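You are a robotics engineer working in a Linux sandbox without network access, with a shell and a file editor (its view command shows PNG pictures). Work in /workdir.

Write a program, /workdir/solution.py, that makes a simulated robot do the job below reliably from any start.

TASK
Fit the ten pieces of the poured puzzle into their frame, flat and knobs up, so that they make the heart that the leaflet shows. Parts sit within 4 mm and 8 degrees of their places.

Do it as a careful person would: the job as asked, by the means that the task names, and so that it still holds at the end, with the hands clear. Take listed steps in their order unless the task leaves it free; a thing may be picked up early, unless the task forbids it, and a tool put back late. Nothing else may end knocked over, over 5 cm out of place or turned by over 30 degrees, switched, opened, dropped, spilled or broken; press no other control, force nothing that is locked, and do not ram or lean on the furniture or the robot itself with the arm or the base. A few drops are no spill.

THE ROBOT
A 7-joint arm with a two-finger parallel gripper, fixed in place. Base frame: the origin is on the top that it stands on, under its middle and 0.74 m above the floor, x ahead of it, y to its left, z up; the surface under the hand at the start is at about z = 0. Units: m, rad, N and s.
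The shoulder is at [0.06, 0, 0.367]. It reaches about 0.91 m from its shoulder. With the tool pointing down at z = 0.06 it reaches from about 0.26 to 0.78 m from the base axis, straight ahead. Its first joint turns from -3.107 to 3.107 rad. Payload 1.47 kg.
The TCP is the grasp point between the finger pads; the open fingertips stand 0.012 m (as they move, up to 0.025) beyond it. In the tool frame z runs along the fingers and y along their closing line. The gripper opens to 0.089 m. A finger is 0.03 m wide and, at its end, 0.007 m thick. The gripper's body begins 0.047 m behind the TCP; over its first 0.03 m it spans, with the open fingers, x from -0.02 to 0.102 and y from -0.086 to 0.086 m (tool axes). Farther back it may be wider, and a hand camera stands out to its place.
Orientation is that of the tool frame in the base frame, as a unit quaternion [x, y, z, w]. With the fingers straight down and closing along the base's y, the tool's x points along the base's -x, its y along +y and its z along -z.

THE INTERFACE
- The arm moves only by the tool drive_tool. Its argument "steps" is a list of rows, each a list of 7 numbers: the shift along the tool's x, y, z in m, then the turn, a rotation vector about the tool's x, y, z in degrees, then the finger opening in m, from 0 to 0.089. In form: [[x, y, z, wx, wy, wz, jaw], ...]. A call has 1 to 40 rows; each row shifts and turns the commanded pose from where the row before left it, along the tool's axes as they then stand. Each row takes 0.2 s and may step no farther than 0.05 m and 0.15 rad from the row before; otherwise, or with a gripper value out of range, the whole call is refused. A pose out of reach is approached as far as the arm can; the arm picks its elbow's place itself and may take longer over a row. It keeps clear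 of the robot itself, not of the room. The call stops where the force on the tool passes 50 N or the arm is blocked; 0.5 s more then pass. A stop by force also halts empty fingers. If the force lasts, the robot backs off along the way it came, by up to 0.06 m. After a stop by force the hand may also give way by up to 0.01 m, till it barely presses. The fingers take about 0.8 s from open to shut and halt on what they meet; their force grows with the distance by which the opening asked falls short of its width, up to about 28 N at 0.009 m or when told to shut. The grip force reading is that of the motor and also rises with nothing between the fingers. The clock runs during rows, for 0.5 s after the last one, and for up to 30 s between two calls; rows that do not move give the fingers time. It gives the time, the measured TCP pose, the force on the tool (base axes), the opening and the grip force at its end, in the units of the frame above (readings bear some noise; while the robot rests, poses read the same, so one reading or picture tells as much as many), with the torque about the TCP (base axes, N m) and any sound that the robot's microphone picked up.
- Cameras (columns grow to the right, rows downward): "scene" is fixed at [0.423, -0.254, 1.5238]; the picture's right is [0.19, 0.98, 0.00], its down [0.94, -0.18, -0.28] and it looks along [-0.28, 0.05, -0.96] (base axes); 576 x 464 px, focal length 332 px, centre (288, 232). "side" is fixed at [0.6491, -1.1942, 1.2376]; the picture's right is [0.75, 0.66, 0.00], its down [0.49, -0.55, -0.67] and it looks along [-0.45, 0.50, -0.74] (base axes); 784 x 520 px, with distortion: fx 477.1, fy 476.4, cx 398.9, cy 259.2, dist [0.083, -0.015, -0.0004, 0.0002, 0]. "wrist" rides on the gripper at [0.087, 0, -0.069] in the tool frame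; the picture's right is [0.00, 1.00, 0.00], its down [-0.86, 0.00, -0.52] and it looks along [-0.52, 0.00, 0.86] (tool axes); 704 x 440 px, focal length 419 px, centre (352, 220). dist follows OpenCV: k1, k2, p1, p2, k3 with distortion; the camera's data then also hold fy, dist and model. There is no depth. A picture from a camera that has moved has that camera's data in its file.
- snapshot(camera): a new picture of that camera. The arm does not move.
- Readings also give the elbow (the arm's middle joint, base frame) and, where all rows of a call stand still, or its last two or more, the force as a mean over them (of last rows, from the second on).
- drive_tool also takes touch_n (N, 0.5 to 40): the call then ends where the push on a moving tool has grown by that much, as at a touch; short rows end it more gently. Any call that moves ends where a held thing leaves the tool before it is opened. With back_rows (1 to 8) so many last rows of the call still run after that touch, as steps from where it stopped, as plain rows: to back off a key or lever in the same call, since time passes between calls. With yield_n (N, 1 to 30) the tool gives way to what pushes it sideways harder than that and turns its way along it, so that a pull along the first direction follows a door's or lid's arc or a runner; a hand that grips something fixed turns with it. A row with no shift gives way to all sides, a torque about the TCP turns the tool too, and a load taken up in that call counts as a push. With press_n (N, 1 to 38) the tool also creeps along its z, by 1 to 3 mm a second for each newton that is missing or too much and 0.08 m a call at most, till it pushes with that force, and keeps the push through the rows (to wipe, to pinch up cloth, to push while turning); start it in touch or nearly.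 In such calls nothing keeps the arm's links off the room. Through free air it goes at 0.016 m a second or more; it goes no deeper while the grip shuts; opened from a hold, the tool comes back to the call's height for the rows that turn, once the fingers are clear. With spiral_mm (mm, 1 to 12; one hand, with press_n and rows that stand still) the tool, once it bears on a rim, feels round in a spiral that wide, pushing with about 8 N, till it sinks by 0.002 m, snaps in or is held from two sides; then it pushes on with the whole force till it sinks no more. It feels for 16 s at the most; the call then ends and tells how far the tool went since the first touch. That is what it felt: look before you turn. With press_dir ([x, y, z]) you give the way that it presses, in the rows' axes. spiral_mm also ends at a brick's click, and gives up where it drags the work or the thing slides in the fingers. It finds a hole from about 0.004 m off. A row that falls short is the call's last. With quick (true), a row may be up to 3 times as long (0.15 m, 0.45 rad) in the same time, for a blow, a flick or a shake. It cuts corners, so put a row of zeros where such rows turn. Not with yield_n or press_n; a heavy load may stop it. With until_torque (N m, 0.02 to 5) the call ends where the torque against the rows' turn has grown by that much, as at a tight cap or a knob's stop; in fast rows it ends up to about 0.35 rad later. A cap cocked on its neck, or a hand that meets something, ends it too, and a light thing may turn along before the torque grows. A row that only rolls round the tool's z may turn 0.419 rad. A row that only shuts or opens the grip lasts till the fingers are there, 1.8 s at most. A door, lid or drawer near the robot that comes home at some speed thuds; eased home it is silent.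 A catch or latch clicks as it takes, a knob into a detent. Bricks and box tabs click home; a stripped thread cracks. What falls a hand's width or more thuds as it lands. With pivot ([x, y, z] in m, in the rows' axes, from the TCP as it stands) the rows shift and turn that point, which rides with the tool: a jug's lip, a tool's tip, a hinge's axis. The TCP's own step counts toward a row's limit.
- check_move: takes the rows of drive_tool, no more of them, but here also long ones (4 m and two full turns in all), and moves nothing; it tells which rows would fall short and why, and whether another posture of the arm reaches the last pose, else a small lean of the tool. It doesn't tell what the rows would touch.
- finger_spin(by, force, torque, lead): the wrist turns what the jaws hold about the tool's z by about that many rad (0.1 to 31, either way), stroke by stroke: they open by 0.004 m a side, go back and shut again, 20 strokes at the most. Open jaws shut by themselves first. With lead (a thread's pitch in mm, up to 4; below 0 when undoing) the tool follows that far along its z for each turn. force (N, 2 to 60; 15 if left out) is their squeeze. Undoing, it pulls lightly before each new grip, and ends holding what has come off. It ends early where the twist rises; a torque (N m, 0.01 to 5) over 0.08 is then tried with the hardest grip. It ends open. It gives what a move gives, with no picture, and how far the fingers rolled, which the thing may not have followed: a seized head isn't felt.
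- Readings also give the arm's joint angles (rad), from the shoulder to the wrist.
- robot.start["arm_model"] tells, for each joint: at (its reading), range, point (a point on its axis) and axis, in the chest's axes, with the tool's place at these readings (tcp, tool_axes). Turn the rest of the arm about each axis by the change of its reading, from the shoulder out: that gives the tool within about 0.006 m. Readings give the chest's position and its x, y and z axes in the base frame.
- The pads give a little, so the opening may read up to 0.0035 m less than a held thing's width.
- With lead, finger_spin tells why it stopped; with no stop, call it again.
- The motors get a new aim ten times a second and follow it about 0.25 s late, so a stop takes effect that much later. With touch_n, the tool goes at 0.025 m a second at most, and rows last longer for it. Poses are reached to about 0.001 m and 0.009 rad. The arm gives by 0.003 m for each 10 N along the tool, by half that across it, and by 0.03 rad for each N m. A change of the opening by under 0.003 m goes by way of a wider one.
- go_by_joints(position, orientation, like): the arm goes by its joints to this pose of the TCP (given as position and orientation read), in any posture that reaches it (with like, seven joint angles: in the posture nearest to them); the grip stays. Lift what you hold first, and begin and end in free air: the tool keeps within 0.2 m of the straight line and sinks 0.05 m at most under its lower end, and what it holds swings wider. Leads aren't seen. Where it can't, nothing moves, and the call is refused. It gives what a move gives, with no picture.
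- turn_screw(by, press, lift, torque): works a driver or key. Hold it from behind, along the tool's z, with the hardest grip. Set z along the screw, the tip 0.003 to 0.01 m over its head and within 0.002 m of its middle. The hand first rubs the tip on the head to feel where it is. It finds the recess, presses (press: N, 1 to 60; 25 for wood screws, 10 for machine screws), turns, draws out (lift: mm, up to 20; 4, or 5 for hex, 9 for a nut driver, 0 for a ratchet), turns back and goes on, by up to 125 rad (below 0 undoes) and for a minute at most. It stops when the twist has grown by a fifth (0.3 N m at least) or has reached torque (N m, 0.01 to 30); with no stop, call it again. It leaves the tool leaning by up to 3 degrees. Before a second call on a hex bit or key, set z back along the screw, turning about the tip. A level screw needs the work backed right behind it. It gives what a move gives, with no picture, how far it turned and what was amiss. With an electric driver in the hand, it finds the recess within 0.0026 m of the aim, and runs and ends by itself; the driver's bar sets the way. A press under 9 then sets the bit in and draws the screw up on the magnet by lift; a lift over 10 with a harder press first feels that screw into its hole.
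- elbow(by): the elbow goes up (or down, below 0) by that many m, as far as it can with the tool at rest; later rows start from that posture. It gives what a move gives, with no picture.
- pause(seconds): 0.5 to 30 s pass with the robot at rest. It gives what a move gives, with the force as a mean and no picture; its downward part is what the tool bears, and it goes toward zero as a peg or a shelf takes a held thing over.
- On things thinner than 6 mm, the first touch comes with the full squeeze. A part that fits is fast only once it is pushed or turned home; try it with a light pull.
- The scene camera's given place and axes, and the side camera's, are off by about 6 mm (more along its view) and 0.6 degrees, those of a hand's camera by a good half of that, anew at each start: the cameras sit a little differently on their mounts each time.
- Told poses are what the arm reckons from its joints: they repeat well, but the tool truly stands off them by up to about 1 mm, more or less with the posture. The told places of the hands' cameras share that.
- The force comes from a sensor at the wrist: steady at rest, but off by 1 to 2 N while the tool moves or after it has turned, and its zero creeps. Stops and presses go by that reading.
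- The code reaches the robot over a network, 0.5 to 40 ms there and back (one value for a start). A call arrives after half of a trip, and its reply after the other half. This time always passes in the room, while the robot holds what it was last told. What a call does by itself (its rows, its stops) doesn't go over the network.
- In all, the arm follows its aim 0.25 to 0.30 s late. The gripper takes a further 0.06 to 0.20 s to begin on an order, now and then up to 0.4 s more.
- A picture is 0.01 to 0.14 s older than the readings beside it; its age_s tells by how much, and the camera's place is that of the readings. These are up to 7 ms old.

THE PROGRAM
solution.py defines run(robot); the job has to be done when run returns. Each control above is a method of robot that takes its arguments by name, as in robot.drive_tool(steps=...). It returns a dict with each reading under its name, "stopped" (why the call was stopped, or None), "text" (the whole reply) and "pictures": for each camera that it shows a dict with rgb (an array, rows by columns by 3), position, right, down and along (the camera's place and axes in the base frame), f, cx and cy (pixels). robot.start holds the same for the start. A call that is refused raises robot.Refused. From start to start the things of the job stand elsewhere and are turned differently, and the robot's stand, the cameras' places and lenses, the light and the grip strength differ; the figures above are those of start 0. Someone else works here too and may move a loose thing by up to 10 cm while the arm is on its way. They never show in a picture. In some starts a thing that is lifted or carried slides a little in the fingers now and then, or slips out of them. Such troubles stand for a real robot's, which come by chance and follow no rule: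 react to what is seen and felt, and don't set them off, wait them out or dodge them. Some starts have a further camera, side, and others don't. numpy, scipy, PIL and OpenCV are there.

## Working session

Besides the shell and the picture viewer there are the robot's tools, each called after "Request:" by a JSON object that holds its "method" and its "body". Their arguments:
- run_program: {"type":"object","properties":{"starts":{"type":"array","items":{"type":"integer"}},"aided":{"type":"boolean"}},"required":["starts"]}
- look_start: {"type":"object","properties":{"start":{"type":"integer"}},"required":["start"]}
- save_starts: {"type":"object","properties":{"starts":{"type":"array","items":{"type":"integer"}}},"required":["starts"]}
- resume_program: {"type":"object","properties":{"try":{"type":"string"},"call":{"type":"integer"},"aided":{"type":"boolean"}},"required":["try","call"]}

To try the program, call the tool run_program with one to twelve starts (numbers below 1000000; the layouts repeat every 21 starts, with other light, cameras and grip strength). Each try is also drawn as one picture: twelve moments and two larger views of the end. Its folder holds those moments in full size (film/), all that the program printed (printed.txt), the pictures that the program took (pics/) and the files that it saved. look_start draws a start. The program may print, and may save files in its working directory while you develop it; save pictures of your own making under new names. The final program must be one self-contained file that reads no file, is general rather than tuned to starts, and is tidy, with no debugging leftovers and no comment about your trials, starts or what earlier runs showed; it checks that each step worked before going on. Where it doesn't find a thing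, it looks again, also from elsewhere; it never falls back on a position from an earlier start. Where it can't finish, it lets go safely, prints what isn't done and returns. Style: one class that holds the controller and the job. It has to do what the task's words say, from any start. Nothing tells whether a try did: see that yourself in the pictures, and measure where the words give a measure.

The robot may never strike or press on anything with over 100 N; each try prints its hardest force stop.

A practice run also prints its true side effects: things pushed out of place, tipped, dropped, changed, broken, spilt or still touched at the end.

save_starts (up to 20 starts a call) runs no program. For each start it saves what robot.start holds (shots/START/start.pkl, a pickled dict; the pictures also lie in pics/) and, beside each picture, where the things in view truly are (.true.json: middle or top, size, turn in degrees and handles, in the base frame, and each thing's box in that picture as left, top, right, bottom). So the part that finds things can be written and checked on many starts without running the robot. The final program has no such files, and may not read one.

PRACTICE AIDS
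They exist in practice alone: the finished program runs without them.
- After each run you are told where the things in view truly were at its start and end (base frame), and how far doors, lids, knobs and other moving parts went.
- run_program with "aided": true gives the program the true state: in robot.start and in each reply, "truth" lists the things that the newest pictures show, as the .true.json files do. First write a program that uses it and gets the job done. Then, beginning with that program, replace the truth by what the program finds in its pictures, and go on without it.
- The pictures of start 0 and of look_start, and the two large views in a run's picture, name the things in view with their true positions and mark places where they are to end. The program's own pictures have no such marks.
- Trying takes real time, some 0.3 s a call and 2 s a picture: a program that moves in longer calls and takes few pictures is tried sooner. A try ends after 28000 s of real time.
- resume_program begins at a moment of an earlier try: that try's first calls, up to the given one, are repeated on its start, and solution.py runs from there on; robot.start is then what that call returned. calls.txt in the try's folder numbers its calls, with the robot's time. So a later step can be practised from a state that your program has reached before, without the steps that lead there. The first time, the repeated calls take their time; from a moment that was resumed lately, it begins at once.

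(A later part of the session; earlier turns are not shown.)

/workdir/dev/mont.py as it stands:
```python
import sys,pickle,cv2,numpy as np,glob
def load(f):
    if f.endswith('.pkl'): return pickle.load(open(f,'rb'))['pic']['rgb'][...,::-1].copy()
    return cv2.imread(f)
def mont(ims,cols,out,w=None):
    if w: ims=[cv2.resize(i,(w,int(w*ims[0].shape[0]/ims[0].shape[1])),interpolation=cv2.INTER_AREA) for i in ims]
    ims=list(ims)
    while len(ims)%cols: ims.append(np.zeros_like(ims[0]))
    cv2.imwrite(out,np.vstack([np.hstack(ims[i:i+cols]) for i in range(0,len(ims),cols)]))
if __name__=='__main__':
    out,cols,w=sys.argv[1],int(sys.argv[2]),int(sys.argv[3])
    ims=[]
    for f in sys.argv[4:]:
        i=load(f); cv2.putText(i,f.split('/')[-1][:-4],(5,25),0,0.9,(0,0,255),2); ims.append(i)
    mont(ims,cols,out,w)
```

Request:
{"method": "run_program", "body": {"starts": [32,14,2,9,16,18,15], "aided": true}}

```text
start 32: the program ran to its end; ended at 123 s after 68 calls; force stops 0; side effects: none; picture: runs/009_start32/film.png
truly, at the start (base frame, m): puzzle frame middle [0.303, -0.275, 0.013], turned -90.0 degrees; puzzle piece middle [0.039, -0.543, 0.012], turned -99.0 degrees; puzzle piece middle [0.176, -0.455, 0.012], turned -21.0 degrees; puzzle piece middle [0.051, -0.176, 0.012], turned 17.0 degrees; puzzle piece middle [0.304, 0.073, 0.012], turned 172.0 degrees; puzzle piece middle [0.327, -0.056, 0.012], turned -61.0 degrees; puzzle piece middle [0.52, 0.018, 0.012], turned 48.0 degrees; puzzle piece middle [0.345, -0.443, 0.012], turned -103.0 degrees; puzzle piece middle [0.054, -0.304, 0.012], turned -61.0 degrees; puzzle piece middle [0.168, -0.019, 0.012], turned -59.0 degrees; puzzle piece middle [0.432, -0.608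, 0.012], turned -94.0 degrees; puzzle leaflet middle [0.527, -0.284, 0.133], turned -88.0 degrees
truly, at the end (base frame, m): puzzle frame middle [0.303, -0.275, 0.013], turned -90.0 degrees; puzzle piece middle [0.039, -0.543, 0.012], turned -99.0 degrees; puzzle piece middle [0.176, -0.455, 0.012], turned -21.0 degrees; puzzle piece middle [0.051, -0.176, 0.012], turned 17.0 degrees; puzzle piece middle [0.304, 0.073, 0.012], turned 172.0 degrees; puzzle piece middle [0.327, -0.056, 0.012], turned -61.0 degrees; puzzle piece middle [0.52, 0.018, 0.012], turned 48.0 degrees; puzzle piece middle [0.345, -0.443, 0.012], turned -103.0 degrees; puzzle piece middle [0.054, -0.304, 0.012], turned -61.0 degrees; puzzle piece middle [0.168, -0.019, 0.012], turned -59.0 degrees; puzzle piece middle [0.432, -0.608, 0.012], turned -94.0 degrees; bare plywood heart middle [0.31, -0.746, 0.035], turned -82.0 degrees; board rest middle [0.315, -0.745, 0.016], turned -90.0 degrees; dabbing brush middle [0.156, -0.735, 0.028], turned -90.0 degrees; puzzle leaflet middle [0.527, -0.284, 0.133], turned -88.0 degrees; brush holder middle [0.169, -0.755, 0.02], turned -90.0 degrees

start 14: the program ran to its end; ended at 107 s after 64 calls; force stops 0; side effects: none; picture: runs/009_start14/film.png
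truly, at the start (base frame, m): puzzle frame middle [0.444, -0.037, 0.013], turned -47.0 degrees; puzzle piece middle [0.766, -0.204, 0.012], turned 149.0 degrees; puzzle piece middle [0.673, -0.231, 0.012], turned 150.0 degrees; puzzle piece middle [0.324, -0.176, 0.012], turned -143.0 degrees; puzzle piece middle [0.386, 0.144, 0.012], turned 118.0 degrees; puzzle piece middle [0.31, 0.078, 0.012], turned -69.0 degrees; puzzle piece middle [0.219, 0.237, 0.012], turned 91.0 degrees; puzzle piece middle [0.598, -0.136, 0.012], turned -76.0 degrees; puzzle piece middle [0.399, -0.301, 0.012], turned 142.0 degrees; puzzle piece middle [0.185, -0.06, 0.012], turned -1.0 degrees; puzzle piece middle [0.588, -0.373, 0.012], turned 115.0 degrees; puzzle leaflet middle [0.628, 0.134, 0.133], turned -45.0 degrees
truly, at the end (base frame, m): puzzle frame middle [0.444, -0.037, 0.013], turned -47.0 degrees; puzzle piece middle [0.766, -0.204, 0.012], turned 149.0 degrees; puzzle piece middle [0.673, -0.231, 0.012], turned 150.0 degrees; puzzle piece middle [0.324, -0.176, 0.012], turned -143.0 degrees; puzzle piece middle [0.386, 0.144, 0.012], turned 118.0 degrees; puzzle piece middle [0.31, 0.078, 0.012], turned -69.0 degrees; puzzle piece middle [0.219, 0.237, 0.012], turned 91.0 degrees; puzzle piece middle [0.598, -0.136, 0.012], turned -76.0 degrees; puzzle piece middle [0.399, -0.301, 0.012], turned 142.0 degrees; puzzle piece middle [0.185, -0.06, 0.012], turned -1.0 degrees; puzzle piece middle [0.588, -0.373, 0.012], turned 115.0 degrees; dabbing brush middle [0.701, -0.48, 0.028], turned -45.0 degrees; brush holder middle [0.724, -0.485, 0.02], turned -45.0 degrees; bare plywood heart middle [0.817, -0.379, 0.035], turned -37.0 degrees; board rest middle [0.82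, -0.374, 0.016], turned -45.0 degrees; upright stir stick middle [0.783, -0.517, 0.069], turned -45.0 degrees

start 2: the program ran to its end; ended at 98 s after 62 calls; force stops 0; side effects: none; picture: runs/009_start2/film.png
truly, at the start (base frame, m): puzzle frame middle [0.417, 0.101, 0.013], turned 102.0 degrees; puzzle piece middle [0.719, 0.395, 0.012], turned 101.0 degrees; puzzle piece middle [0.639, 0.283, 0.012], turned 125.0 degrees; puzzle piece middle [0.409, 0.322, 0.012], turned 95.0 degrees; puzzle piece middle [0.149, 0.351, 0.012], turned -11.0 degrees; puzzle piece middle [0.073, 0.454, 0.012], turned -143.0 degrees; puzzle piece middle [0.162, 0.242, 0.012], turned 154.0 degrees; puzzle piece middle [0.496, 0.348, 0.012], turned 180.0 degrees; puzzle piece middle [0.597, 0.029, 0.012], turned -3.0 degrees; puzzle piece middle [0.318, 0.372, 0.012], turned -65.0 degrees; puzzle piece middle [0.612, 0.157, 0.012], turned -52.0 degrees; puzzle leaflet middle [0.389, 0.542, 0.133], turned -1.0 degrees
truly, at the end (base frame, m): puzzle frame middle [0.417, 0.101, 0.013], turned 102.0 degrees; puzzle piece middle [0.719, 0.395, 0.012], turned 101.0 degrees; puzzle piece middle [0.639, 0.283, 0.012], turned 125.0 degrees; puzzle piece middle [0.409, 0.322, 0.012], turned 95.0 degrees; puzzle piece middle [0.149, 0.351, 0.012], turned -11.0 degrees; puzzle piece middle [0.073, 0.454, 0.012], turned -143.0 degrees; puzzle piece middle [0.162, 0.242, 0.012], turned 154.0 degrees; puzzle piece middle [0.496, 0.348, 0.012], turned 180.0 degrees; puzzle piece middle [0.597, 0.029, 0.012], turned -3.0 degrees; puzzle piece middle [0.318, 0.372, 0.012], turned -65.0 degrees; puzzle piece middle [0.612, 0.157, 0.012], turned -52.0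 degrees; dabbing brush middle [0.885, 0.156, 0.028], turned 0.0 degrees; brush holder middle [0.905, 0.169, 0.02], turned 0.0 degrees; bare plywood heart middle [0.896, 0.31, 0.035], turned 8.0 degrees; board rest middle [0.895, 0.315, 0.016], turned 0.0 degrees; upright stir stick middle [0.969, 0.188, 0.069], turned 0.0 degrees

start 9: the program ran to its end; ended at 113 s after 65 calls; force stops 0; side effects: none; picture: runs/009_start9/film.png
truly, at the start (base frame, m): puzzle frame middle [0.408, 0.35, 0.013], turned 6.0 degrees; puzzle piece middle [0.689, 0.122, 0.012], turned -138.0 degrees; puzzle piece middle [0.474, 0.146, 0.012], turned 152.0 degrees; puzzle piece middle [0.352, 0.158, 0.012], turned -153.0 degrees; puzzle piece middle [0.077, 0.434, 0.012], turned -157.0 degrees; puzzle piece middle [0.215, 0.248, 0.012], turned -33.0 degrees; puzzle piece middle [0.119, 0.334, 0.012], turned -151.0 degrees; puzzle piece middle [0.595, 0.398, 0.012], turned -171.0 degrees; puzzle piece middle [0.749, 0.403, 0.012], turned -86.0 degrees; puzzle piece middle [0.001, 0.324, 0.012], turned -57.0 degrees; puzzle piece middle [0.633, 0.236, 0.012], turned -24.0 degrees; puzzle leaflet middle [0.481, 0.597, 0.133], turned -1.0 degrees
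truly, at the end (base frame, m): puzzle frame middle [0.408, 0.35, 0.013], turned 6.0 degrees; puzzle piece middle [0.689, 0.122, 0.012], turned -138.0 degrees; puzzle piece middle [0.474, 0.146, 0.012], turned 152.0 degrees; puzzle piece middle [0.352, 0.158, 0.012], turned -153.0 degrees; puzzle piece middle [0.077, 0.434, 0.012], turned -157.0 degrees; puzzle piece middle [0.215, 0.248, 0.012], turned -33.0 degrees; puzzle piece middle [0.119, 0.334, 0.012], turned -151.0 degrees; puzzle piece middle [0.595, 0.398, 0.012], turned -171.0 degrees; puzzle piece middle [0.749, 0.403, 0.012], turned -86.0 degrees; puzzle piece middle [0.001, 0.324, 0.012], turned -57.0 degrees; puzzle piece middle [0.633, 0.236, 0.012], turned -24.0 degrees; dabbing brush middle [0.885, 0.206, 0.028], turned 0.0 degrees; brush holder middle [0.905, 0.219, 0.02], turned 0.0 degrees; bare plywood heart middle [0.896, 0.36, 0.035], turned 8.0 degrees; board rest middle [0.895, 0.365, 0.016], turned 0.0 degrees; upright stir stick middle [0.969, 0.238, 0.069], turned 0.0 degrees

start 16: the program ran to its end; ended at 122 s after 67 calls; force stops 0; side effects: none; picture: runs/009_start16/film.png
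truly, at the start (base frame, m): puzzle frame middle [0.427, -0.218, 0.013], turned -48.0 degrees; puzzle piece middle [0.523, -0.457, 0.012], turned 141.0 degrees; puzzle piece middle [0.742, -0.292, 0.012], turned 45.0 degrees; puzzle piece middle [0.284, -0.078, 0.012], turned -17.0 degrees; puzzle piece middle [0.211, 0.144, 0.012], turned 8.0 degrees; puzzle piece middle [0.364, -0.007, 0.012], turned 81.0 degrees; puzzle piece middle [0.283, 0.03, 0.012], turned -42.0 degrees; puzzle piece middle [0.614, -0.285, 0.012], turned 154.0 degrees; puzzle piece middle [0.562, -0.368, 0.012], turned -165.0 degrees; puzzle piece middle [0.203, -0.016, 0.012], turned 7.0 degrees; puzzle piece middle [0.331, -0.39, 0.012], turned -69.0 degrees; puzzle leaflet middle [0.628, -0.008, 0.133], turned -45.0 degrees
truly, at the end (base frame, m): puzzle frame middle [0.427, -0.218, 0.013], turned -48.0 degrees; puzzle piece middle [0.523, -0.457, 0.012], turned 141.0 degrees; puzzle piece middle [0.742, -0.292, 0.012], turned 45.0 degrees; puzzle piece middle [0.284, -0.078, 0.012], turned -17.0 degrees; puzzle piece middle [0.211, 0.144, 0.012], turned 8.0 degrees; puzzle piece middle [0.364, -0.007, 0.012], turned 81.0 degrees; puzzle piece middle [0.283, 0.03, 0.012], turned -42.0 degrees; puzzle piece middle [0.614, -0.285, 0.012], turned 154.0 degrees; puzzle piece middle [0.562, -0.368, 0.012], turned -165.0 degrees; puzzle piece middle [0.203, -0.016, 0.012], turned 7.0 degrees; puzzle piece middle [0.331, -0.39, 0.012], turned -69.0 degrees

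start 18: the program ran to its end; ended at 110 s after 66 calls; force stops 0; side effects: none; picture: runs/009_start18/film.png
truly, at the start (base frame, m): puzzle frame middle [0.59, -0.136, 0.013], turned -55.0 degrees; puzzle piece middle [0.766, -0.36, 0.012], turned -20.0 degrees; puzzle piece middle [0.613, -0.37, 0.012], turned -120.0 degrees; puzzle piece middle [0.3, 0.092, 0.012], turned 58.0 degrees; puzzle piece middle [0.528, 0.064, 0.012], turned -37.0 degrees; puzzle piece middle [0.444, -0.012, 0.012], turned -72.0 degrees; puzzle piece middle [0.406, 0.131, 0.012], turned 22.0 degrees; puzzle piece middle [0.809, -0.23, 0.012], turned -74.0 degrees; puzzle piece middle [0.477, -0.384, 0.012], turned 166.0 degrees; puzzle piece middle [0.333, -0.095, 0.012], turned 5.0 degrees; puzzle piece middle [0.559, -0.482, 0.012], turned -116.0 degrees
truly, at the end (base frame, m): puzzle frame middle [0.59, -0.136, 0.013], turned -55.0 degrees; puzzle piece middle [0.766, -0.36, 0.012], turned -20.0 degrees; puzzle piece middle [0.613, -0.37, 0.012], turned -120.0 degrees; puzzle piece middle [0.3, 0.092, 0.012], turned 58.0 degrees; puzzle piece middle [0.528, 0.064, 0.012], turned -37.0 degrees; puzzle piece middle [0.444, -0.012, 0.012], turned -72.0 degrees; puzzle piece middle [0.406, 0.131, 0.012], turned 22.0 degrees; puzzle piece middle [0.809, -0.23, 0.012], turned -74.0 degrees; puzzle piece middle [0.477, -0.384, 0.012], turned 166.0 degrees; puzzle piece middle [0.333, -0.095, 0.012], turned 5.0 degrees; puzzle piece middle [0.559, -0.482, 0.012], turned -116.0 degrees; dabbing brush middle [0.842, -0.55, 0.028], turned -45.0 degrees; brush holder middle [0.866, -0.555, 0.02], turned -45.0 degrees; upright stir stick middle [0.925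, -0.587, 0.069], turned -45.0 degrees; board rest middle [0.962, -0.445, 0.016], turned -45.0 degrees; bare plywood heart middle [0.959, -0.449, 0.035], turned -37.0 degrees

start 15: the program ran to its end; ended at 116 s after 66 calls; force stops 0; side effects: none; picture: runs/009_start15/film.png
truly, at the start (base frame, m): puzzle frame middle [0.447, 0.199, 0.013], turned -3.0 degrees; puzzle piece middle [0.736, 0.37, 0.012], turned 16.0 degrees; puzzle piece middle [0.597, 0.01, 0.012], turned 94.0 degrees; puzzle piece middle [0.247, 0.091, 0.012], turned 21.0 degrees; puzzle piece middle [0.121, 0.336, 0.012], turned -162.0 degrees; puzzle piece middle [0.258, 0.261, 0.012], turned 9.0 degrees; puzzle piece middle [0.156, 0.237, 0.012], turned -107.0 degrees; puzzle piece middle [0.629, 0.285, 0.012], turned -38.0 degrees; puzzle piece middle [0.622, 0.127, 0.012], turned 23.0 degrees; puzzle piece middle [0.165, 0.12, 0.012], turned 83.0 degrees; puzzle piece middle [0.709, 0.084, 0.012], turned 131.0 degrees; puzzle leaflet middle [0.432, 0.497, 0.133], turned 1.0 degrees
truly, at the end (base frame, m): puzzle frame middle [0.447, 0.199, 0.013], turned -3.0 degrees; puzzle piece middle [0.736, 0.37, 0.012], turned 16.0 degrees; puzzle piece middle [0.597, 0.01, 0.012], turned 94.0 degrees; puzzle piece middle [0.247, 0.091, 0.012], turned 21.0 degrees; puzzle piece middle [0.121, 0.336, 0.012], turned -162.0 degrees; puzzle piece middle [0.258, 0.261, 0.012], turned 9.0 degrees; puzzle piece middle [0.156, 0.237, 0.012], turned -107.0 degrees; puzzle piece middle [0.629, 0.285, 0.012], turned -38.0 degrees; puzzle piece middle [0.622, 0.127, 0.012], turned 23.0 degrees; puzzle piece middle [0.165, 0.12, 0.012], turned 83.0 degrees; puzzle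 piece middle [0.709, 0.084, 0.012], turned 131.0 degrees; dabbing brush middle [0.935, 0.106, 0.028], turned 0.0 degrees; brush holder middle [0.955, 0.119, 0.02], turned 0.0 degrees; bare plywood heart middle [0.946, 0.26, 0.035], turned 8.0 degrees; board rest middle [0.945, 0.265, 0.016], turned 0.0 degrees; upright stir stick middle [1.019, 0.138, 0.069], turned 0.0 degrees
```

```bash
cd /workdir; grep  "False\|none" runs/009_start*/log.txt; python3 dev/mont.py v/b.png 5 384 runs/009_start{2,16}/*_s.pkl
```

```text
runs/009_start14/log.txt:30 10 10 0.18 False None [0.091, -0.161, 0.379, 3.068, 1.154, 0.136, -1.452]
runs/009_start14/log.txt:-30 10 10 0.18 False None [-0.089, -0.089, 0.661, 3.056, 0.686, -0.007, -0.267]
```

View /workdir/v/b.png

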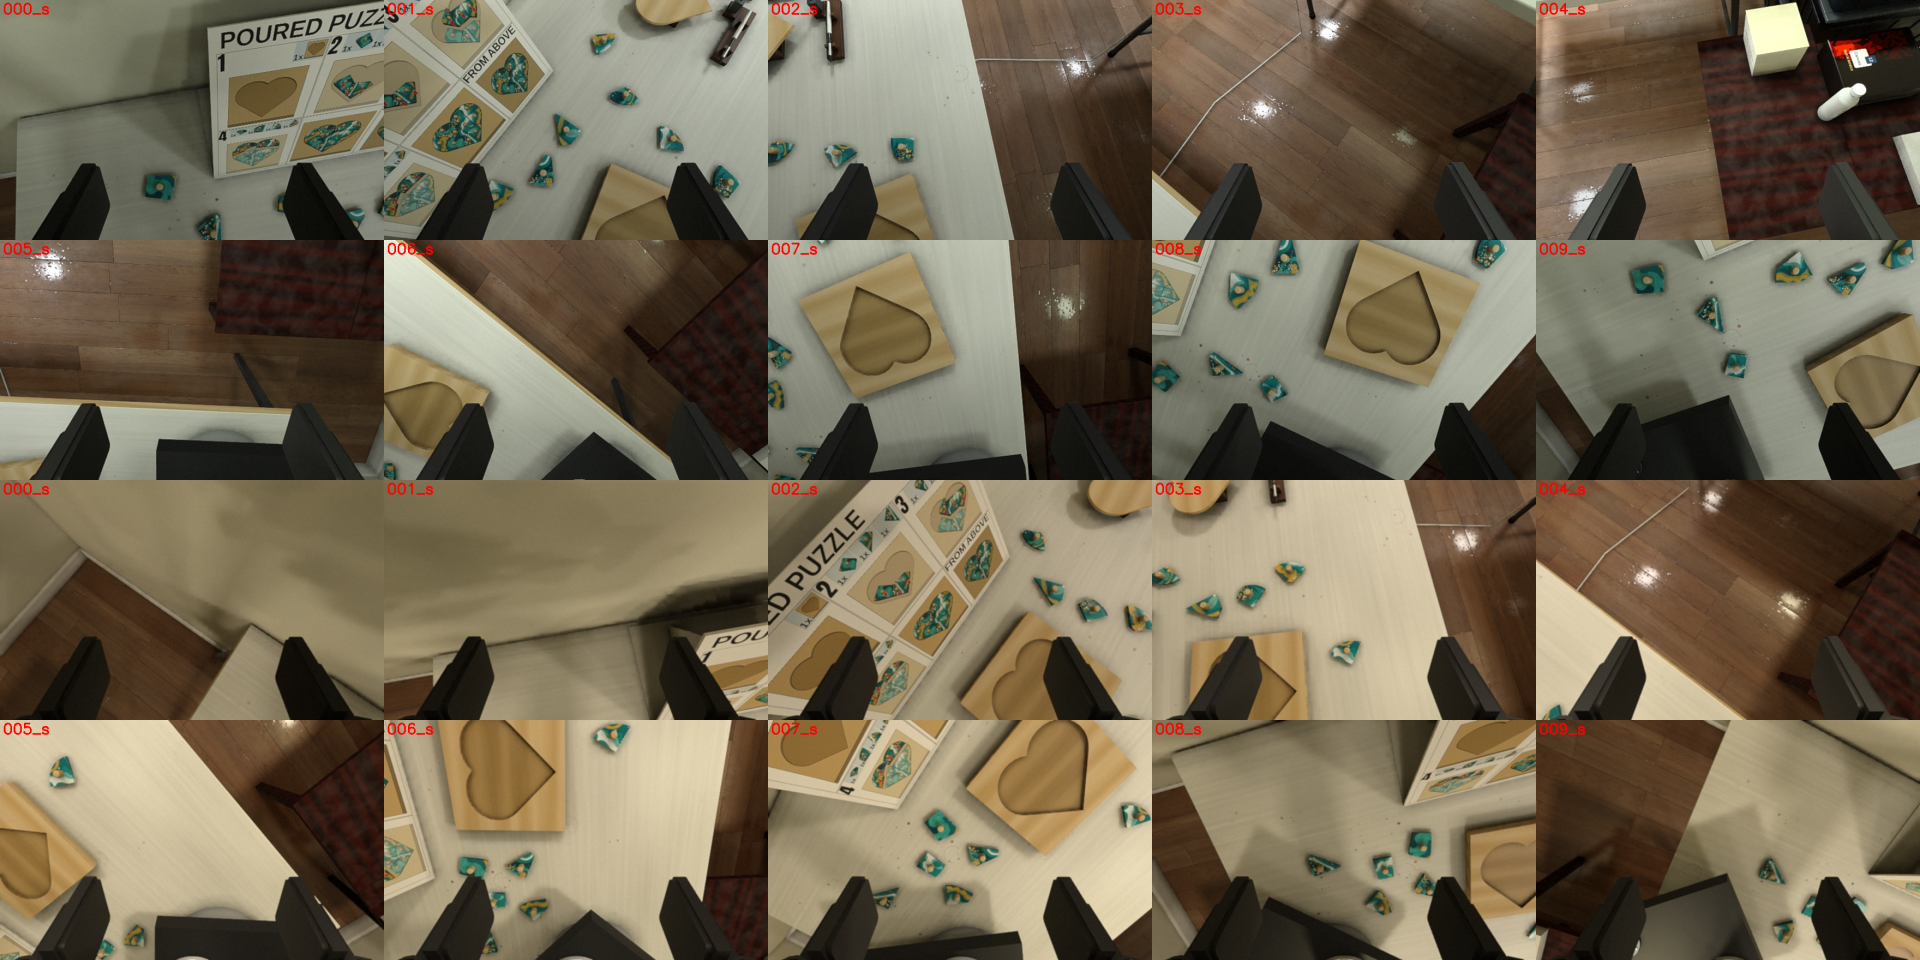

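```bash
cd /workdir && ls -la . src dev runs && cat src/a_head.py
```

```text
.:
total 68
drwxr-xr-x  9 agent agent  4096 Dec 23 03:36 .
drwxr-xr-x 22 root  root   4096 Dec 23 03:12 ..
drwxr-xr-x  2 agent agent  4096 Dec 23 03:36 dev
drwxr-xr-x  2 agent agent  4096 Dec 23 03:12 pics
drwxr-xr-x 17 agent agent  4096 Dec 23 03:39 runs
drwxr-xr-x 26 agent agent  4096 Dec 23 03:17 shots
-rw-r--r--  1 agent agent 17831 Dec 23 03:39 solution.py
drwxr-xr-x  2 agent agent  4096 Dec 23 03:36 src
drwxr-xr-x  3 agent agent  4096 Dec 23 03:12 start0
-rw-r--r--  1 agent agent  2669 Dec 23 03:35 t.py
-rw-r--r--  1 agent agent   759 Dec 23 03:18 tab.py
-rw-r--r--  1 agent agent   940 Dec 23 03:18 topv.py
drwxr-xr-x  2 agent agent  4096 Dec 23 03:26 v

dev:
total 44
drwxr-xr-x 2 agent agent 4096 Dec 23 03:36 .
drwxr-xr-x 9 agent agent 4096 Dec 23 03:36 ..
-rw-r--r-- 1 agent agent 2566 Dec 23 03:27 ba.py
-rw-r--r-- 1 agent agent 1655 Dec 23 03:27 ba2.py
-rw-r--r-- 1 agent agent 2067 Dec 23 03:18 base.py
-rw-r--r-- 1 agent agent  568 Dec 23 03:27 he13.npy
-rw-r--r-- 1 agent agent 1590 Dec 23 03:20 kin.py
-rw-r--r-- 1 agent agent  727 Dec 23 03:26 mont.py
-rw-r--r-- 1 agent agent  496 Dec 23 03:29 p13.py
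-rw-r--r-- 1 agent agent 1840 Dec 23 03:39 probe1.py
-rw-r--r-- 1 agent agent 3336 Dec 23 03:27 x13.npy

runs:
total 68
drwxr-xr-x 17 agent agent 4096 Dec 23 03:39 .
drwxr-xr-x  9 agent agent 4096 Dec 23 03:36 ..
drwxr-xr-x  3 agent agent 4096 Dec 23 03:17 002_start1
drwxr-xr-x  4 agent agent 4096 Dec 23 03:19 004_start0
drwxr-xr-x  4 agent agent 4096 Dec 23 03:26 005_start13
drwxr-xr-x  4 agent agent 4096 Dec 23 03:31 006_start13
drwxr-xr-x  4 agent agent 4096 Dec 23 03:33 007_start13
drwxr-xr-x  4 agent agent 4096 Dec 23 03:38 008_start11
drwxr-xr-x  4 agent agent 4096 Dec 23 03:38 008_start14
drwxr-xr-x  4 agent agent 4096 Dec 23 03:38 008_start5
drwxr-xr-x  4 agent agent 4096 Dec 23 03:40 009_start14
drwxr-xr-x  4 agent agent 4096 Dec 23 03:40 009_start15
drwxr-xr-x  4 agent agent 4096 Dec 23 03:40 009_start16
drwxr-xr-x  4 agent agent 4096 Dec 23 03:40 009_start18
drwxr-xr-x  4 agent agent 4096 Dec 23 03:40 009_start2
drwxr-xr-x  4 agent agent 4096 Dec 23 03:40 009_start32
drwxr-xr-x  4 agent agent 4096 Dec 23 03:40 009_start9

src:
total 28
drwxr-xr-x 2 agent agent  4096 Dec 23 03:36 .
drwxr-xr-x 9 agent agent  4096 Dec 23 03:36 ..
-rw-r--r-- 1 agent agent  4266 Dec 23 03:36 a_head.py
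-rw-r--r-- 1 agent agent 11725 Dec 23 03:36 b_motion.py
"""Fit the ten pieces of the poured puzzle into their heart-shaped frame.

The hand camera surveys the table, is calibrated on the frame and tells the
pieces apart by their outlines. It then remembers each piece's marbling and
follows that on the table, in the fingers and in the frame. The pieces go in
by their knobs, in the order of the leaflet's steps.

Lengths are in metres and poses are 4 x 4 matrices in the base frame.
"""
from itertools import product
from types import SimpleNamespace

import cv2
import numpy as np
from scipy.ndimage import gaussian_filter1d
from scipy.optimize import least_squares, minimize
from scipy.spatial.transform import Rotation

MM = 1e-3
DEG = np.pi / 180

# The puzzle, in the frame's axes: the origin in its middle, the heart's tip toward -y.
FRAME_HALF = np.array([110, 105]) * MM
FRAME_TOP = 26 * MM
RECESS_DEPTH = 6 * MM
HEART_SIDE = 105 * MM       # the heart is a square with a half disc on two of its sides
HEART_TIP = -88.85 * MM
LOBE_FACETS = 15
RECESS_PLAY = 0.78 * MM     # the recess is this much wider than the heart
KERF = 0.45 * MM            # a piece is this much smaller than its cell
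THICKNESS = 8 * MM
KNOB_HEIGHT = 16 * MM
KNOB_RADIUS = 6 * MM
CUT_ENDS_MM = {
    "A": (-63.95, 65.93), "B": (-39.76, 32.03), "C": (-44.61, 21.21), "D": (-83.63, 0.78),
    "E": (0, 49.06), "F": (-15.59, -18.65), "G": (0, -17.07), "H": (-45.18, -42.33),
    "I": (0, 31.38), "J": (47.9, 72.98), "K": (41.48, 26.42), "L": (88.85, 18.82),
    "M": (0, -19.66), "N": (34.49, -21.0), "O": (51.31, -37.21), "T": (0, -88.85), "U": (0, 59.64),
}
# The leaflet's steps. Each piece lies to the left of its chain of cuts.
STEPS = (
    {"left tip": "TGFH", "right tip": "ONMT", "left flank": "HFCD"},
    {"right flank": "LKNO", "right middle": "IMNKI", "left middle": "FGEBCF"},
    {"left outer lobe": "DCBA", "right outer lobe": "JKL", "left inner lobe": "ABEU", "right inner lobe": "UIKJ"},
)

# The leaflet's board, in its own axes: across, and up from where it meets the table.
LEAFLET_SIZE = np.array([420, 305]) * MM
LEAFLET_SLOPE = 60 * DEG

# The robot.
SHOULDER = np.array([0.06, 0.0])
STAND_BOXES = (((-0.14, -0.12, 0.07), (0.14, 0.22, 0.10)),      # plate
               ((-0.115, -0.115, 0.0), (0.115, 0.115, 0.07)),   # foot
               ((0.005, -0.055, 0.10), (0.115, 0.055, 0.42)),   # column
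               ((-0.135, 0.145, 0.10), (-0.065, 0.215, 1.0)))   # camera pole
CAMERA_PLACE = (0.0868, 0.0, -0.069)
CAMERA_PITCH = 31.14 * DEG
JAW_WIDE, JAW_READY, JAW_RELEASE, JAW_SHUT = 0.089, 0.028, 0.019, 0.0
FINGER_TIP = 25 * MM
FINGER_HALF_WIDTH = 15 * MM
CARRY_HEIGHT = 0.062        # of a carried piece's face: it passes over the knobs in the frame


def pose(shift=(0, 0, 0), turn=(0, 0, 0)):
    matrix = np.eye(4)
    matrix[:3, :3] = cv2.Rodrigues(np.array(turn, float))[0]
    matrix[:3, 3] = shift
    return matrix


def flat(x, y, z, yaw):
    return pose((x, y, z), (0, 0, yaw))


def hand_pose(point, yaw, lean=0.0):
    """Fingers down, the camera's side toward yaw, the fingertips swung toward that side by lean."""
    return flat(*point, yaw) @ np.diag([1.0, -1, -1, 1]) @ pose(turn=(0, lean, 0))


def raised(matrix, by):
    return pose((0, 0, by)) @ matrix


def inverse(matrix):
    return np.linalg.inv(matrix)


def apply(matrix, points):
    return np.asarray(points) @ matrix[:3, :3].T + matrix[:3, 3]


def difference(first, second):
    """The shift and the rotation vector that lead from one pose to another, in the first one's axes."""
    step = inverse(first) @ second
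    return np.r_[step[:3, 3], Rotation.from_matrix(step[:3, :3]).as_rotvec()]


def yaw_of(matrix):
    return np.arctan2(matrix[1, 0], matrix[0, 0])


def tilt_of(matrix):
    return np.arccos(np.clip(matrix[2, 2], -1, 1))


def wrapped(angle):
    return (angle + np.pi) % (2 * np.pi) - np.pi


def bearing_of(point):
    return np.arctan2(point[1] - SHOULDER[1], point[0] - SHOULDER[0])


def reach_of(point):
    return np.linalg.norm(point[:2] - SHOULDER)


def at_height(points, z):
    points = np.asarray(points, float)
    return np.concatenate([points, np.broadcast_to(z, points.shape[:-1])[..., None]], axis=-1)


CAMERA_MOUNT = pose(CAMERA_PLACE, (0, -CAMERA_PITCH, 0)) @ pose(turn=(0, 0, np.pi / 2))
```

```bash
cd /workdir && cat src/b_motion.py && cat dev/probe1.py
```

```text
class PuzzleFitter:
    """The arm's controller, its eye and the job."""

    def __init__(self, robot):
        self.robot = robot
        self.reading = robot.start
        self.aim = self.told_pose()
        self.jaw = JAW_WIDE
        model = robot.start["arm_model"]
        chest = np.array(robot.start["chest position"])
        axes = np.array(model["axis"])
        self.arm = SimpleNamespace(
            angles=np.array(model["at"]), limits=np.array(model["range"]).T,
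            points=np.array(model["point"]) + chest, axes=axes / np.linalg.norm(axes, axis=1)[:, None],
            tool=pose(np.array(model["tcp"]) + chest, Rotation.from_matrix(np.array(model["tool_axes"]).T).as_rotvec()))
        self.mount_error = np.eye(4)
        self.camera_offsets = []
        self.balance = np.ones(3, np.float32)
        self.frame = None
        self.leaflet = None
        self.held = None
        self.pieces = []

    # ------------------------------------------------------------------ the arm's reach

    def joint_chain(self, angles):
        """The tool's pose and each joint's point and axis at these joint angles."""
        moved, points, axes = np.eye(4), [], []
        for point, axis, angle in zip(self.arm.points, self.arm.axes, angles - self.arm.angles):
            points.append(apply(moved, point))
            axes.append(moved[:3, :3] @ axis)
            turn = pose(turn=axis * angle)
            turn[:3, 3] = point - turn[:3, :3] @ point
            moved = moved @ turn
        return moved @ self.arm.tool, np.array(points), np.array(axes)

    def posture(self, target):
        """Joint angles, elbow up, that reach the pose with room to spare; None if there are none."""
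        bearing = bearing_of(target[:3, 3])
        angles = np.array([bearing, 0.4, 0, 2.2, 0, 0.6, wrapped(bearing - yaw_of(target))])
        spare = np.array([0.1, 0.1, 0.1, 0.02, 0.1, 0.1, 0.25])
        ease = np.array([1, 1, 0.2, 1, 0.5, 1, 1])
        for _ in range(40):
            tool, points, axes = self.joint_chain(angles)
            turn = cv2.Rodrigues(target[:3, :3] @ tool[:3, :3].T)[0].ravel()
            error = np.r_[target[:3, 3] - tool[:3, 3], 0.3 * turn]
            if np.linalg.norm(error) < 1e-4:
                stretched = np.linalg.norm(points[4] - points[0]) > 0.640
                return None if stretched or abs(angles[4]) > 1.7 else angles
            jacobian = np.vstack([np.cross(axes, tool[:3, 3] - points).T, 0.3 * axes.T]) * ease
            step = ease * (jacobian.T @ np.linalg.solve(jacobian @ jacobian.T + 2e-5 * np.eye(6), error))
            angles = np.clip(angles + step / max(1, np.abs(step).max() / 0.35),
                             self.arm.limits[0] + spare, self.arm.limits[1] - spare)
        return None

    def obstacles(self):
        """Boxes that the hand keeps off, each as its axes, its lowest corner and its highest corner."""
        boxes = [(np.eye(4), *corners) for corners in STAND_BOXES]
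        boxes.append((np.eye(4), (-2, -2, -1), (2, 2, 0)))
        if self.frame is not None:
            boxes.append((self.frame, (*-FRAME_HALF, -FRAME_TOP), (*FRAME_HALF, 0)))
        for piece in self.pieces:
            if piece.pose is not None and piece is not self.held:
                boxes.append((piece.pose, (-0.005, -0.005, 0), (0.005, 0.005, KNOB_HEIGHT)))
        return boxes + self.tall_obstacles()

    def tall_obstacles(self):
        """The leaflet's board, its stand and the wall behind them, with a margin."""
        if self.leaflet is None:
            return []
        half, length = LEAFLET_SIZE[0] / 2 + 0.01, LEAFLET_SIZE[1] + 0.01
        return [(self.leaflet @ pose(turn=(LEAFLET_SLOPE, 0, 0)), (-half, 0, -0.2), (half, length, 0.008)),
                (self.leaflet, (-2, 0.19, 0), (2, 1, 2))]

    @staticmethod
    def distances(points, boxes):
        """Each point's distance from the nearest of the boxes."""
        nearest = np.full(len(points), np.inf)
        for axes, low, high in boxes:
            local = (points - axes[:3, 3]) @ axes[:3, :3]
            nearest = np.minimum(nearest, np.linalg.norm(local - np.clip(local, low, high), axis=1))
        return nearest

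    def hand_room(self, target, jaw):
        """The free space around the fingers and around the rest of the hand, both taken as spheres."""
        fingers = [(x, side * (jaw / 2 + 0.0035), z, 0.004)
                   for x, side, z in product((-0.0115, 0, 0.0115), (-1, 1), (FINGER_TIP - 0.004, 0.012, 0.003))]
        body = [(0, side * y, z, radius) for side in (-1, 1) for y, z, radius in (
            (jaw / 2 + 0.016, -0.022, 0.02), (jaw * 0.3 + 0.038, -0.06, 0.022), (0.025, -0.118, 0.045))]
        body += [(0, 0, -0.062, 0.022), (0, 0, -0.18, 0.045), (0, 0, -0.245, 0.055),
                 (0.098, 0, -0.085, 0.036), (0.06, 0, -0.11, 0.025)]
        spheres = np.array(fingers + body)
        room = self.distances(apply(target, spheres[:, :3]), self.obstacles()) - spheres[:, 3]
        return room[:len(fingers)].min(), room[len(fingers):].min()

    def feasible(self, target, jaw):
        if min(self.hand_room(target, jaw)) <= 0:
            return False
        angles = self.posture(target)
        if angles is None:
            return False
        points = self.joint_chain(angles)[1]
        return self.distances(np.linspace(points[3], points[4], 5), self.tall_obstacles()).min() > 0.065

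    @staticmethod
    def to_station(target):
        """A pose as bearing, reach and height from the shoulder, and yaw, pitch and roll against that bearing."""
        bearing = bearing_of(target[:3, 3])
        turn = (flat(0, 0, 0, -bearing) @ target @ np.diag([1.0, -1, -1, 1]))[:3, :3]
        return np.r_[bearing, reach_of(target[:3, 3]), target[2, 3], Rotation.from_matrix(turn).as_euler("ZYX")]

    @staticmethod
    def from_station(station):
        bearing, reach, height = station[:3]
        turn = Rotation.from_euler("ZYX", station[3:]).as_rotvec()
        return flat(*SHOULDER, 0, bearing) @ pose((reach, 0, height), turn) @ np.diag([1.0, -1, -1, 1])

    def leg(self, first, last, jaw):
        """The poses of a swing between two stations, or None where it is not free."""
        change = last - first
        length = np.linalg.norm([change[0] * max(first[1], last[1]), *change[1:3]])
        count = int(max(length / 0.03, np.linalg.norm(change[3:]) / 0.13)) + 1
        poses = [self.from_station(station) for station in np.linspace(first, last, count + 1)[1:]]
        if all(min(self.hand_room(one, jaw)) > 0 for one in poses) and \
                all(self.feasible(one, jaw) for one in poses[::-2]):
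            return poses
        return None

    def route(self, start, target, jaw):
        """A free way between two poses: direct if possible, else by the shortest detour found."""
        first, last = self.to_station(start), self.to_station(target)
        detours = [[]]
        for rise, reach in product((0, 0.06, 0.14, 0.26), (None, 0.28, 0.36, 0.46)):
            over = np.array([first, last])
            over[:, 2] = np.maximum(over[:, 2], min(first[2], last[2]) + rise)
            if reach:
                over[:, 1] = reach
            detours += [[over[0]], [over[1]], [over.mean(axis=0)], list(over)]
            if reach:
                middle = over.mean(axis=0)
                detours.append([np.r_[middle[:3], first[3:]], np.r_[middle[:3], last[3:]]])
        weights = np.array([0.4, 1, 1.5, 0.05, 0.05, 0.05])
        ways = sorted((np.array([first, *detour, last]) for detour in detours),
                      key=lambda way: np.linalg.norm(np.diff(way, axis=0) * weights, axis=1).sum() + 0.01 * len(way))
        for way in ways:
            poses = []
            for here, there in zip(way, way[1:]):
                leg = self.leg(here, there, jaw)
                if leg is None:
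                    break
                poses += leg
            else:
                return poses
        return None

    # ------------------------------------------------------------------ moving

    def told_pose(self):
        return pose(self.reading["position"], Rotation.from_quat(self.reading["orientation"]).as_rotvec())

    def drive(self, *targets, stride=0.04, rest=0, **options):
        """Go through the poses in straight lines, then stand for some rows. True if the tool got there."""
        waypoints, previous = [], self.aim
        for target in targets:
            step = difference(previous, target)
            count = int(max(np.linalg.norm(step[:3]) / stride, np.linalg.norm(step[3:]) / 0.145)) + 1
            waypoints += [previous @ pose(step[:3] * part, step[3:] * part) for part in np.arange(1, count + 1) / count]
            previous = target
        waypoints += [previous] * rest
        for first in range(0, len(waypoints), 40):
            chunk = waypoints[first:first + 40]
            steps = [difference(here, there) for here, there in zip([self.aim] + chunk, chunk)]
            rows = [np.r_[step[:3], step[3:] / DEG, self.jaw].tolist() for step in steps]
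            self.reading = self.robot.drive_tool(steps=rows, **options)
            error = difference(chunk[-1], self.told_pose())
            if self.reading["stopped"] or np.linalg.norm(error[:3]) > 0.006 or np.linalg.norm(error[3:]) > 0.05:
                self.aim = self.aim_after_stop([self.aim] + chunk)
                return False
            self.aim = chunk[-1]
        return True

    def aim_after_stop(self, waypoints):
        """The commanded pose after a stop: on the commanded way, as far along as the tool got."""
        told, weights = self.told_pose(), np.array([1, 1, 1, 0.1, 0.1, 0.1])
        best, least = told, 0.004
        for here, there in zip(waypoints, waypoints[1:]):
            step, got = difference(here, there), difference(here, told)
            part = np.clip((got * weights) @ (step * weights) / (np.sum((step * weights) ** 2) + 1e-12), 0, 1)
            miss = np.linalg.norm((got - part * step) * weights)
            if miss < least:
                best, least = here @ pose(step[:3] * part, step[3:] * part), miss
        return best

    def set_jaw(self, opening):
        self.jaw = opening
        self.drive(rest=2)

    def straighten_elbow(self, target):
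        """Take the pose by the joints, with the elbow up; this also makes the commanded pose known again."""
        angles = self.posture(target)
        if angles is None:
            return False
        try:
            self.reading = self.robot.go_by_joints(
                position=target[:3, 3].tolist(), orientation=Rotation.from_matrix(target[:3, :3]).as_quat().tolist(),
                like=angles.tolist())
        except self.robot.Refused:
            return False
        self.aim = self.told_pose() if self.reading["stopped"] else target
        return not self.reading["stopped"]

    def travel(self, target, jaw):
        """Take the empty hand to a pose in free air."""
        way = self.route(self.aim, target, max(jaw, self.jaw))
        if way is None:
            return False
        self.jaw = jaw
        if not self.drive(*way, rest=2):
            return False
        if np.abs(self.posture(target) - self.reading["joint angles"]).max() > 0.2:
            self.straighten_elbow(target)
        return True

    def rise_from_start(self):
        """Up above everything on the table, in toward the robot, and round with the camera outward."""
        self.drive(raised(self.aim, max(0.0, 0.36 - self.aim[2, 3])))
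        station = self.to_station(self.aim)
        station[1] = 0.34
        self.drive(self.from_station(station))
        return self.straighten_elbow(self.from_station([station[0], 0.33, 0.36, 0, 0, 0]))

import pickle
def run(robot):
    s=PuzzleFitter(robot);n=[0]
    def snap(name):
        x=robot.snapshot(camera='wrist'); d={k:v for k,v in s.reading.items() if k!='pictures'}; d['pic']=dict(x['pictures']['wrist']);d['truth']=x['truth'];d['aim']=s.aim
        pickle.dump(d,open(f'{n[0]:03d}_{name}.pkl','wb')); n[0]+=1
        for t in x['truth']:
            a=np.radians(t['yaw'])
            if t['name']=='puzzle leaflet': s.leaflet=flat(*t['centre'][:2],0,a)@pose((0,-.1005,0))
            if t['name']=='puzzle frame': s.frame=flat(*t['centre'][:2],.026,a)
        return x['truth']
    log=open('log.txt','w')
    def P(*a): print(*a,file=log,flush=True)
    P('rise',s.rise_from_start(),s.reading['joint angles'])
    bs=[-100,-55,-10,35,80]
    if bearing_of(s.aim[:3,3])>0: bs=bs[::-1]
    for le,ra,bb in ((46,.45,bs),(12,.36,[b*.87 for b in bs[::-1]])):
        for b in bb:
            ok=s.travel(s.from_station([b*DEG,ra,.36,0,-le*DEG,0]),JAW_WIDE);P(ok,s.reading['joint angles']);T=snap('s')
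    def look(pt,cands,jaw):
        for yaw,lean,off,d in cands:
            H=hand_pose((0,0,0),bearing_of(pt)+yaw*DEG,lean*DEG);C=H@CAMERA_MOUNT
            H[:3,3]=pt-apply(C,[0,-d*np.sin(off*DEG),d*np.cos(off*DEG)])
            if H[2,3]>.095 and s.feasible(H,jaw):
                ok=s.travel(H,jaw);P(yaw,lean,off,d,ok,s.reading['stopped'],s.reading['joint angles'])
                if ok: return True
        P('none')
    for y in (-130,-45,45,130):
        if look(s.frame[:3,3],[(y+e,l,8,d) for e in(0,20,-20) for d in (.27,.32) for l in(0,15,-15)],JAW_WIDE): T=snap('frame')
    for i in range(10):
        t=[t for t in T if t['name']=='puzzle piece'][i]
        if look(np.array(t['centre']),[(y,l,10,d) for l in(10,20,30,0,-10,40,-20) for d in(.18,.22) for y in (0,30,-30,60,-60,90,-90)],JAW_WIDE): T=snap(f'p{i}')
```

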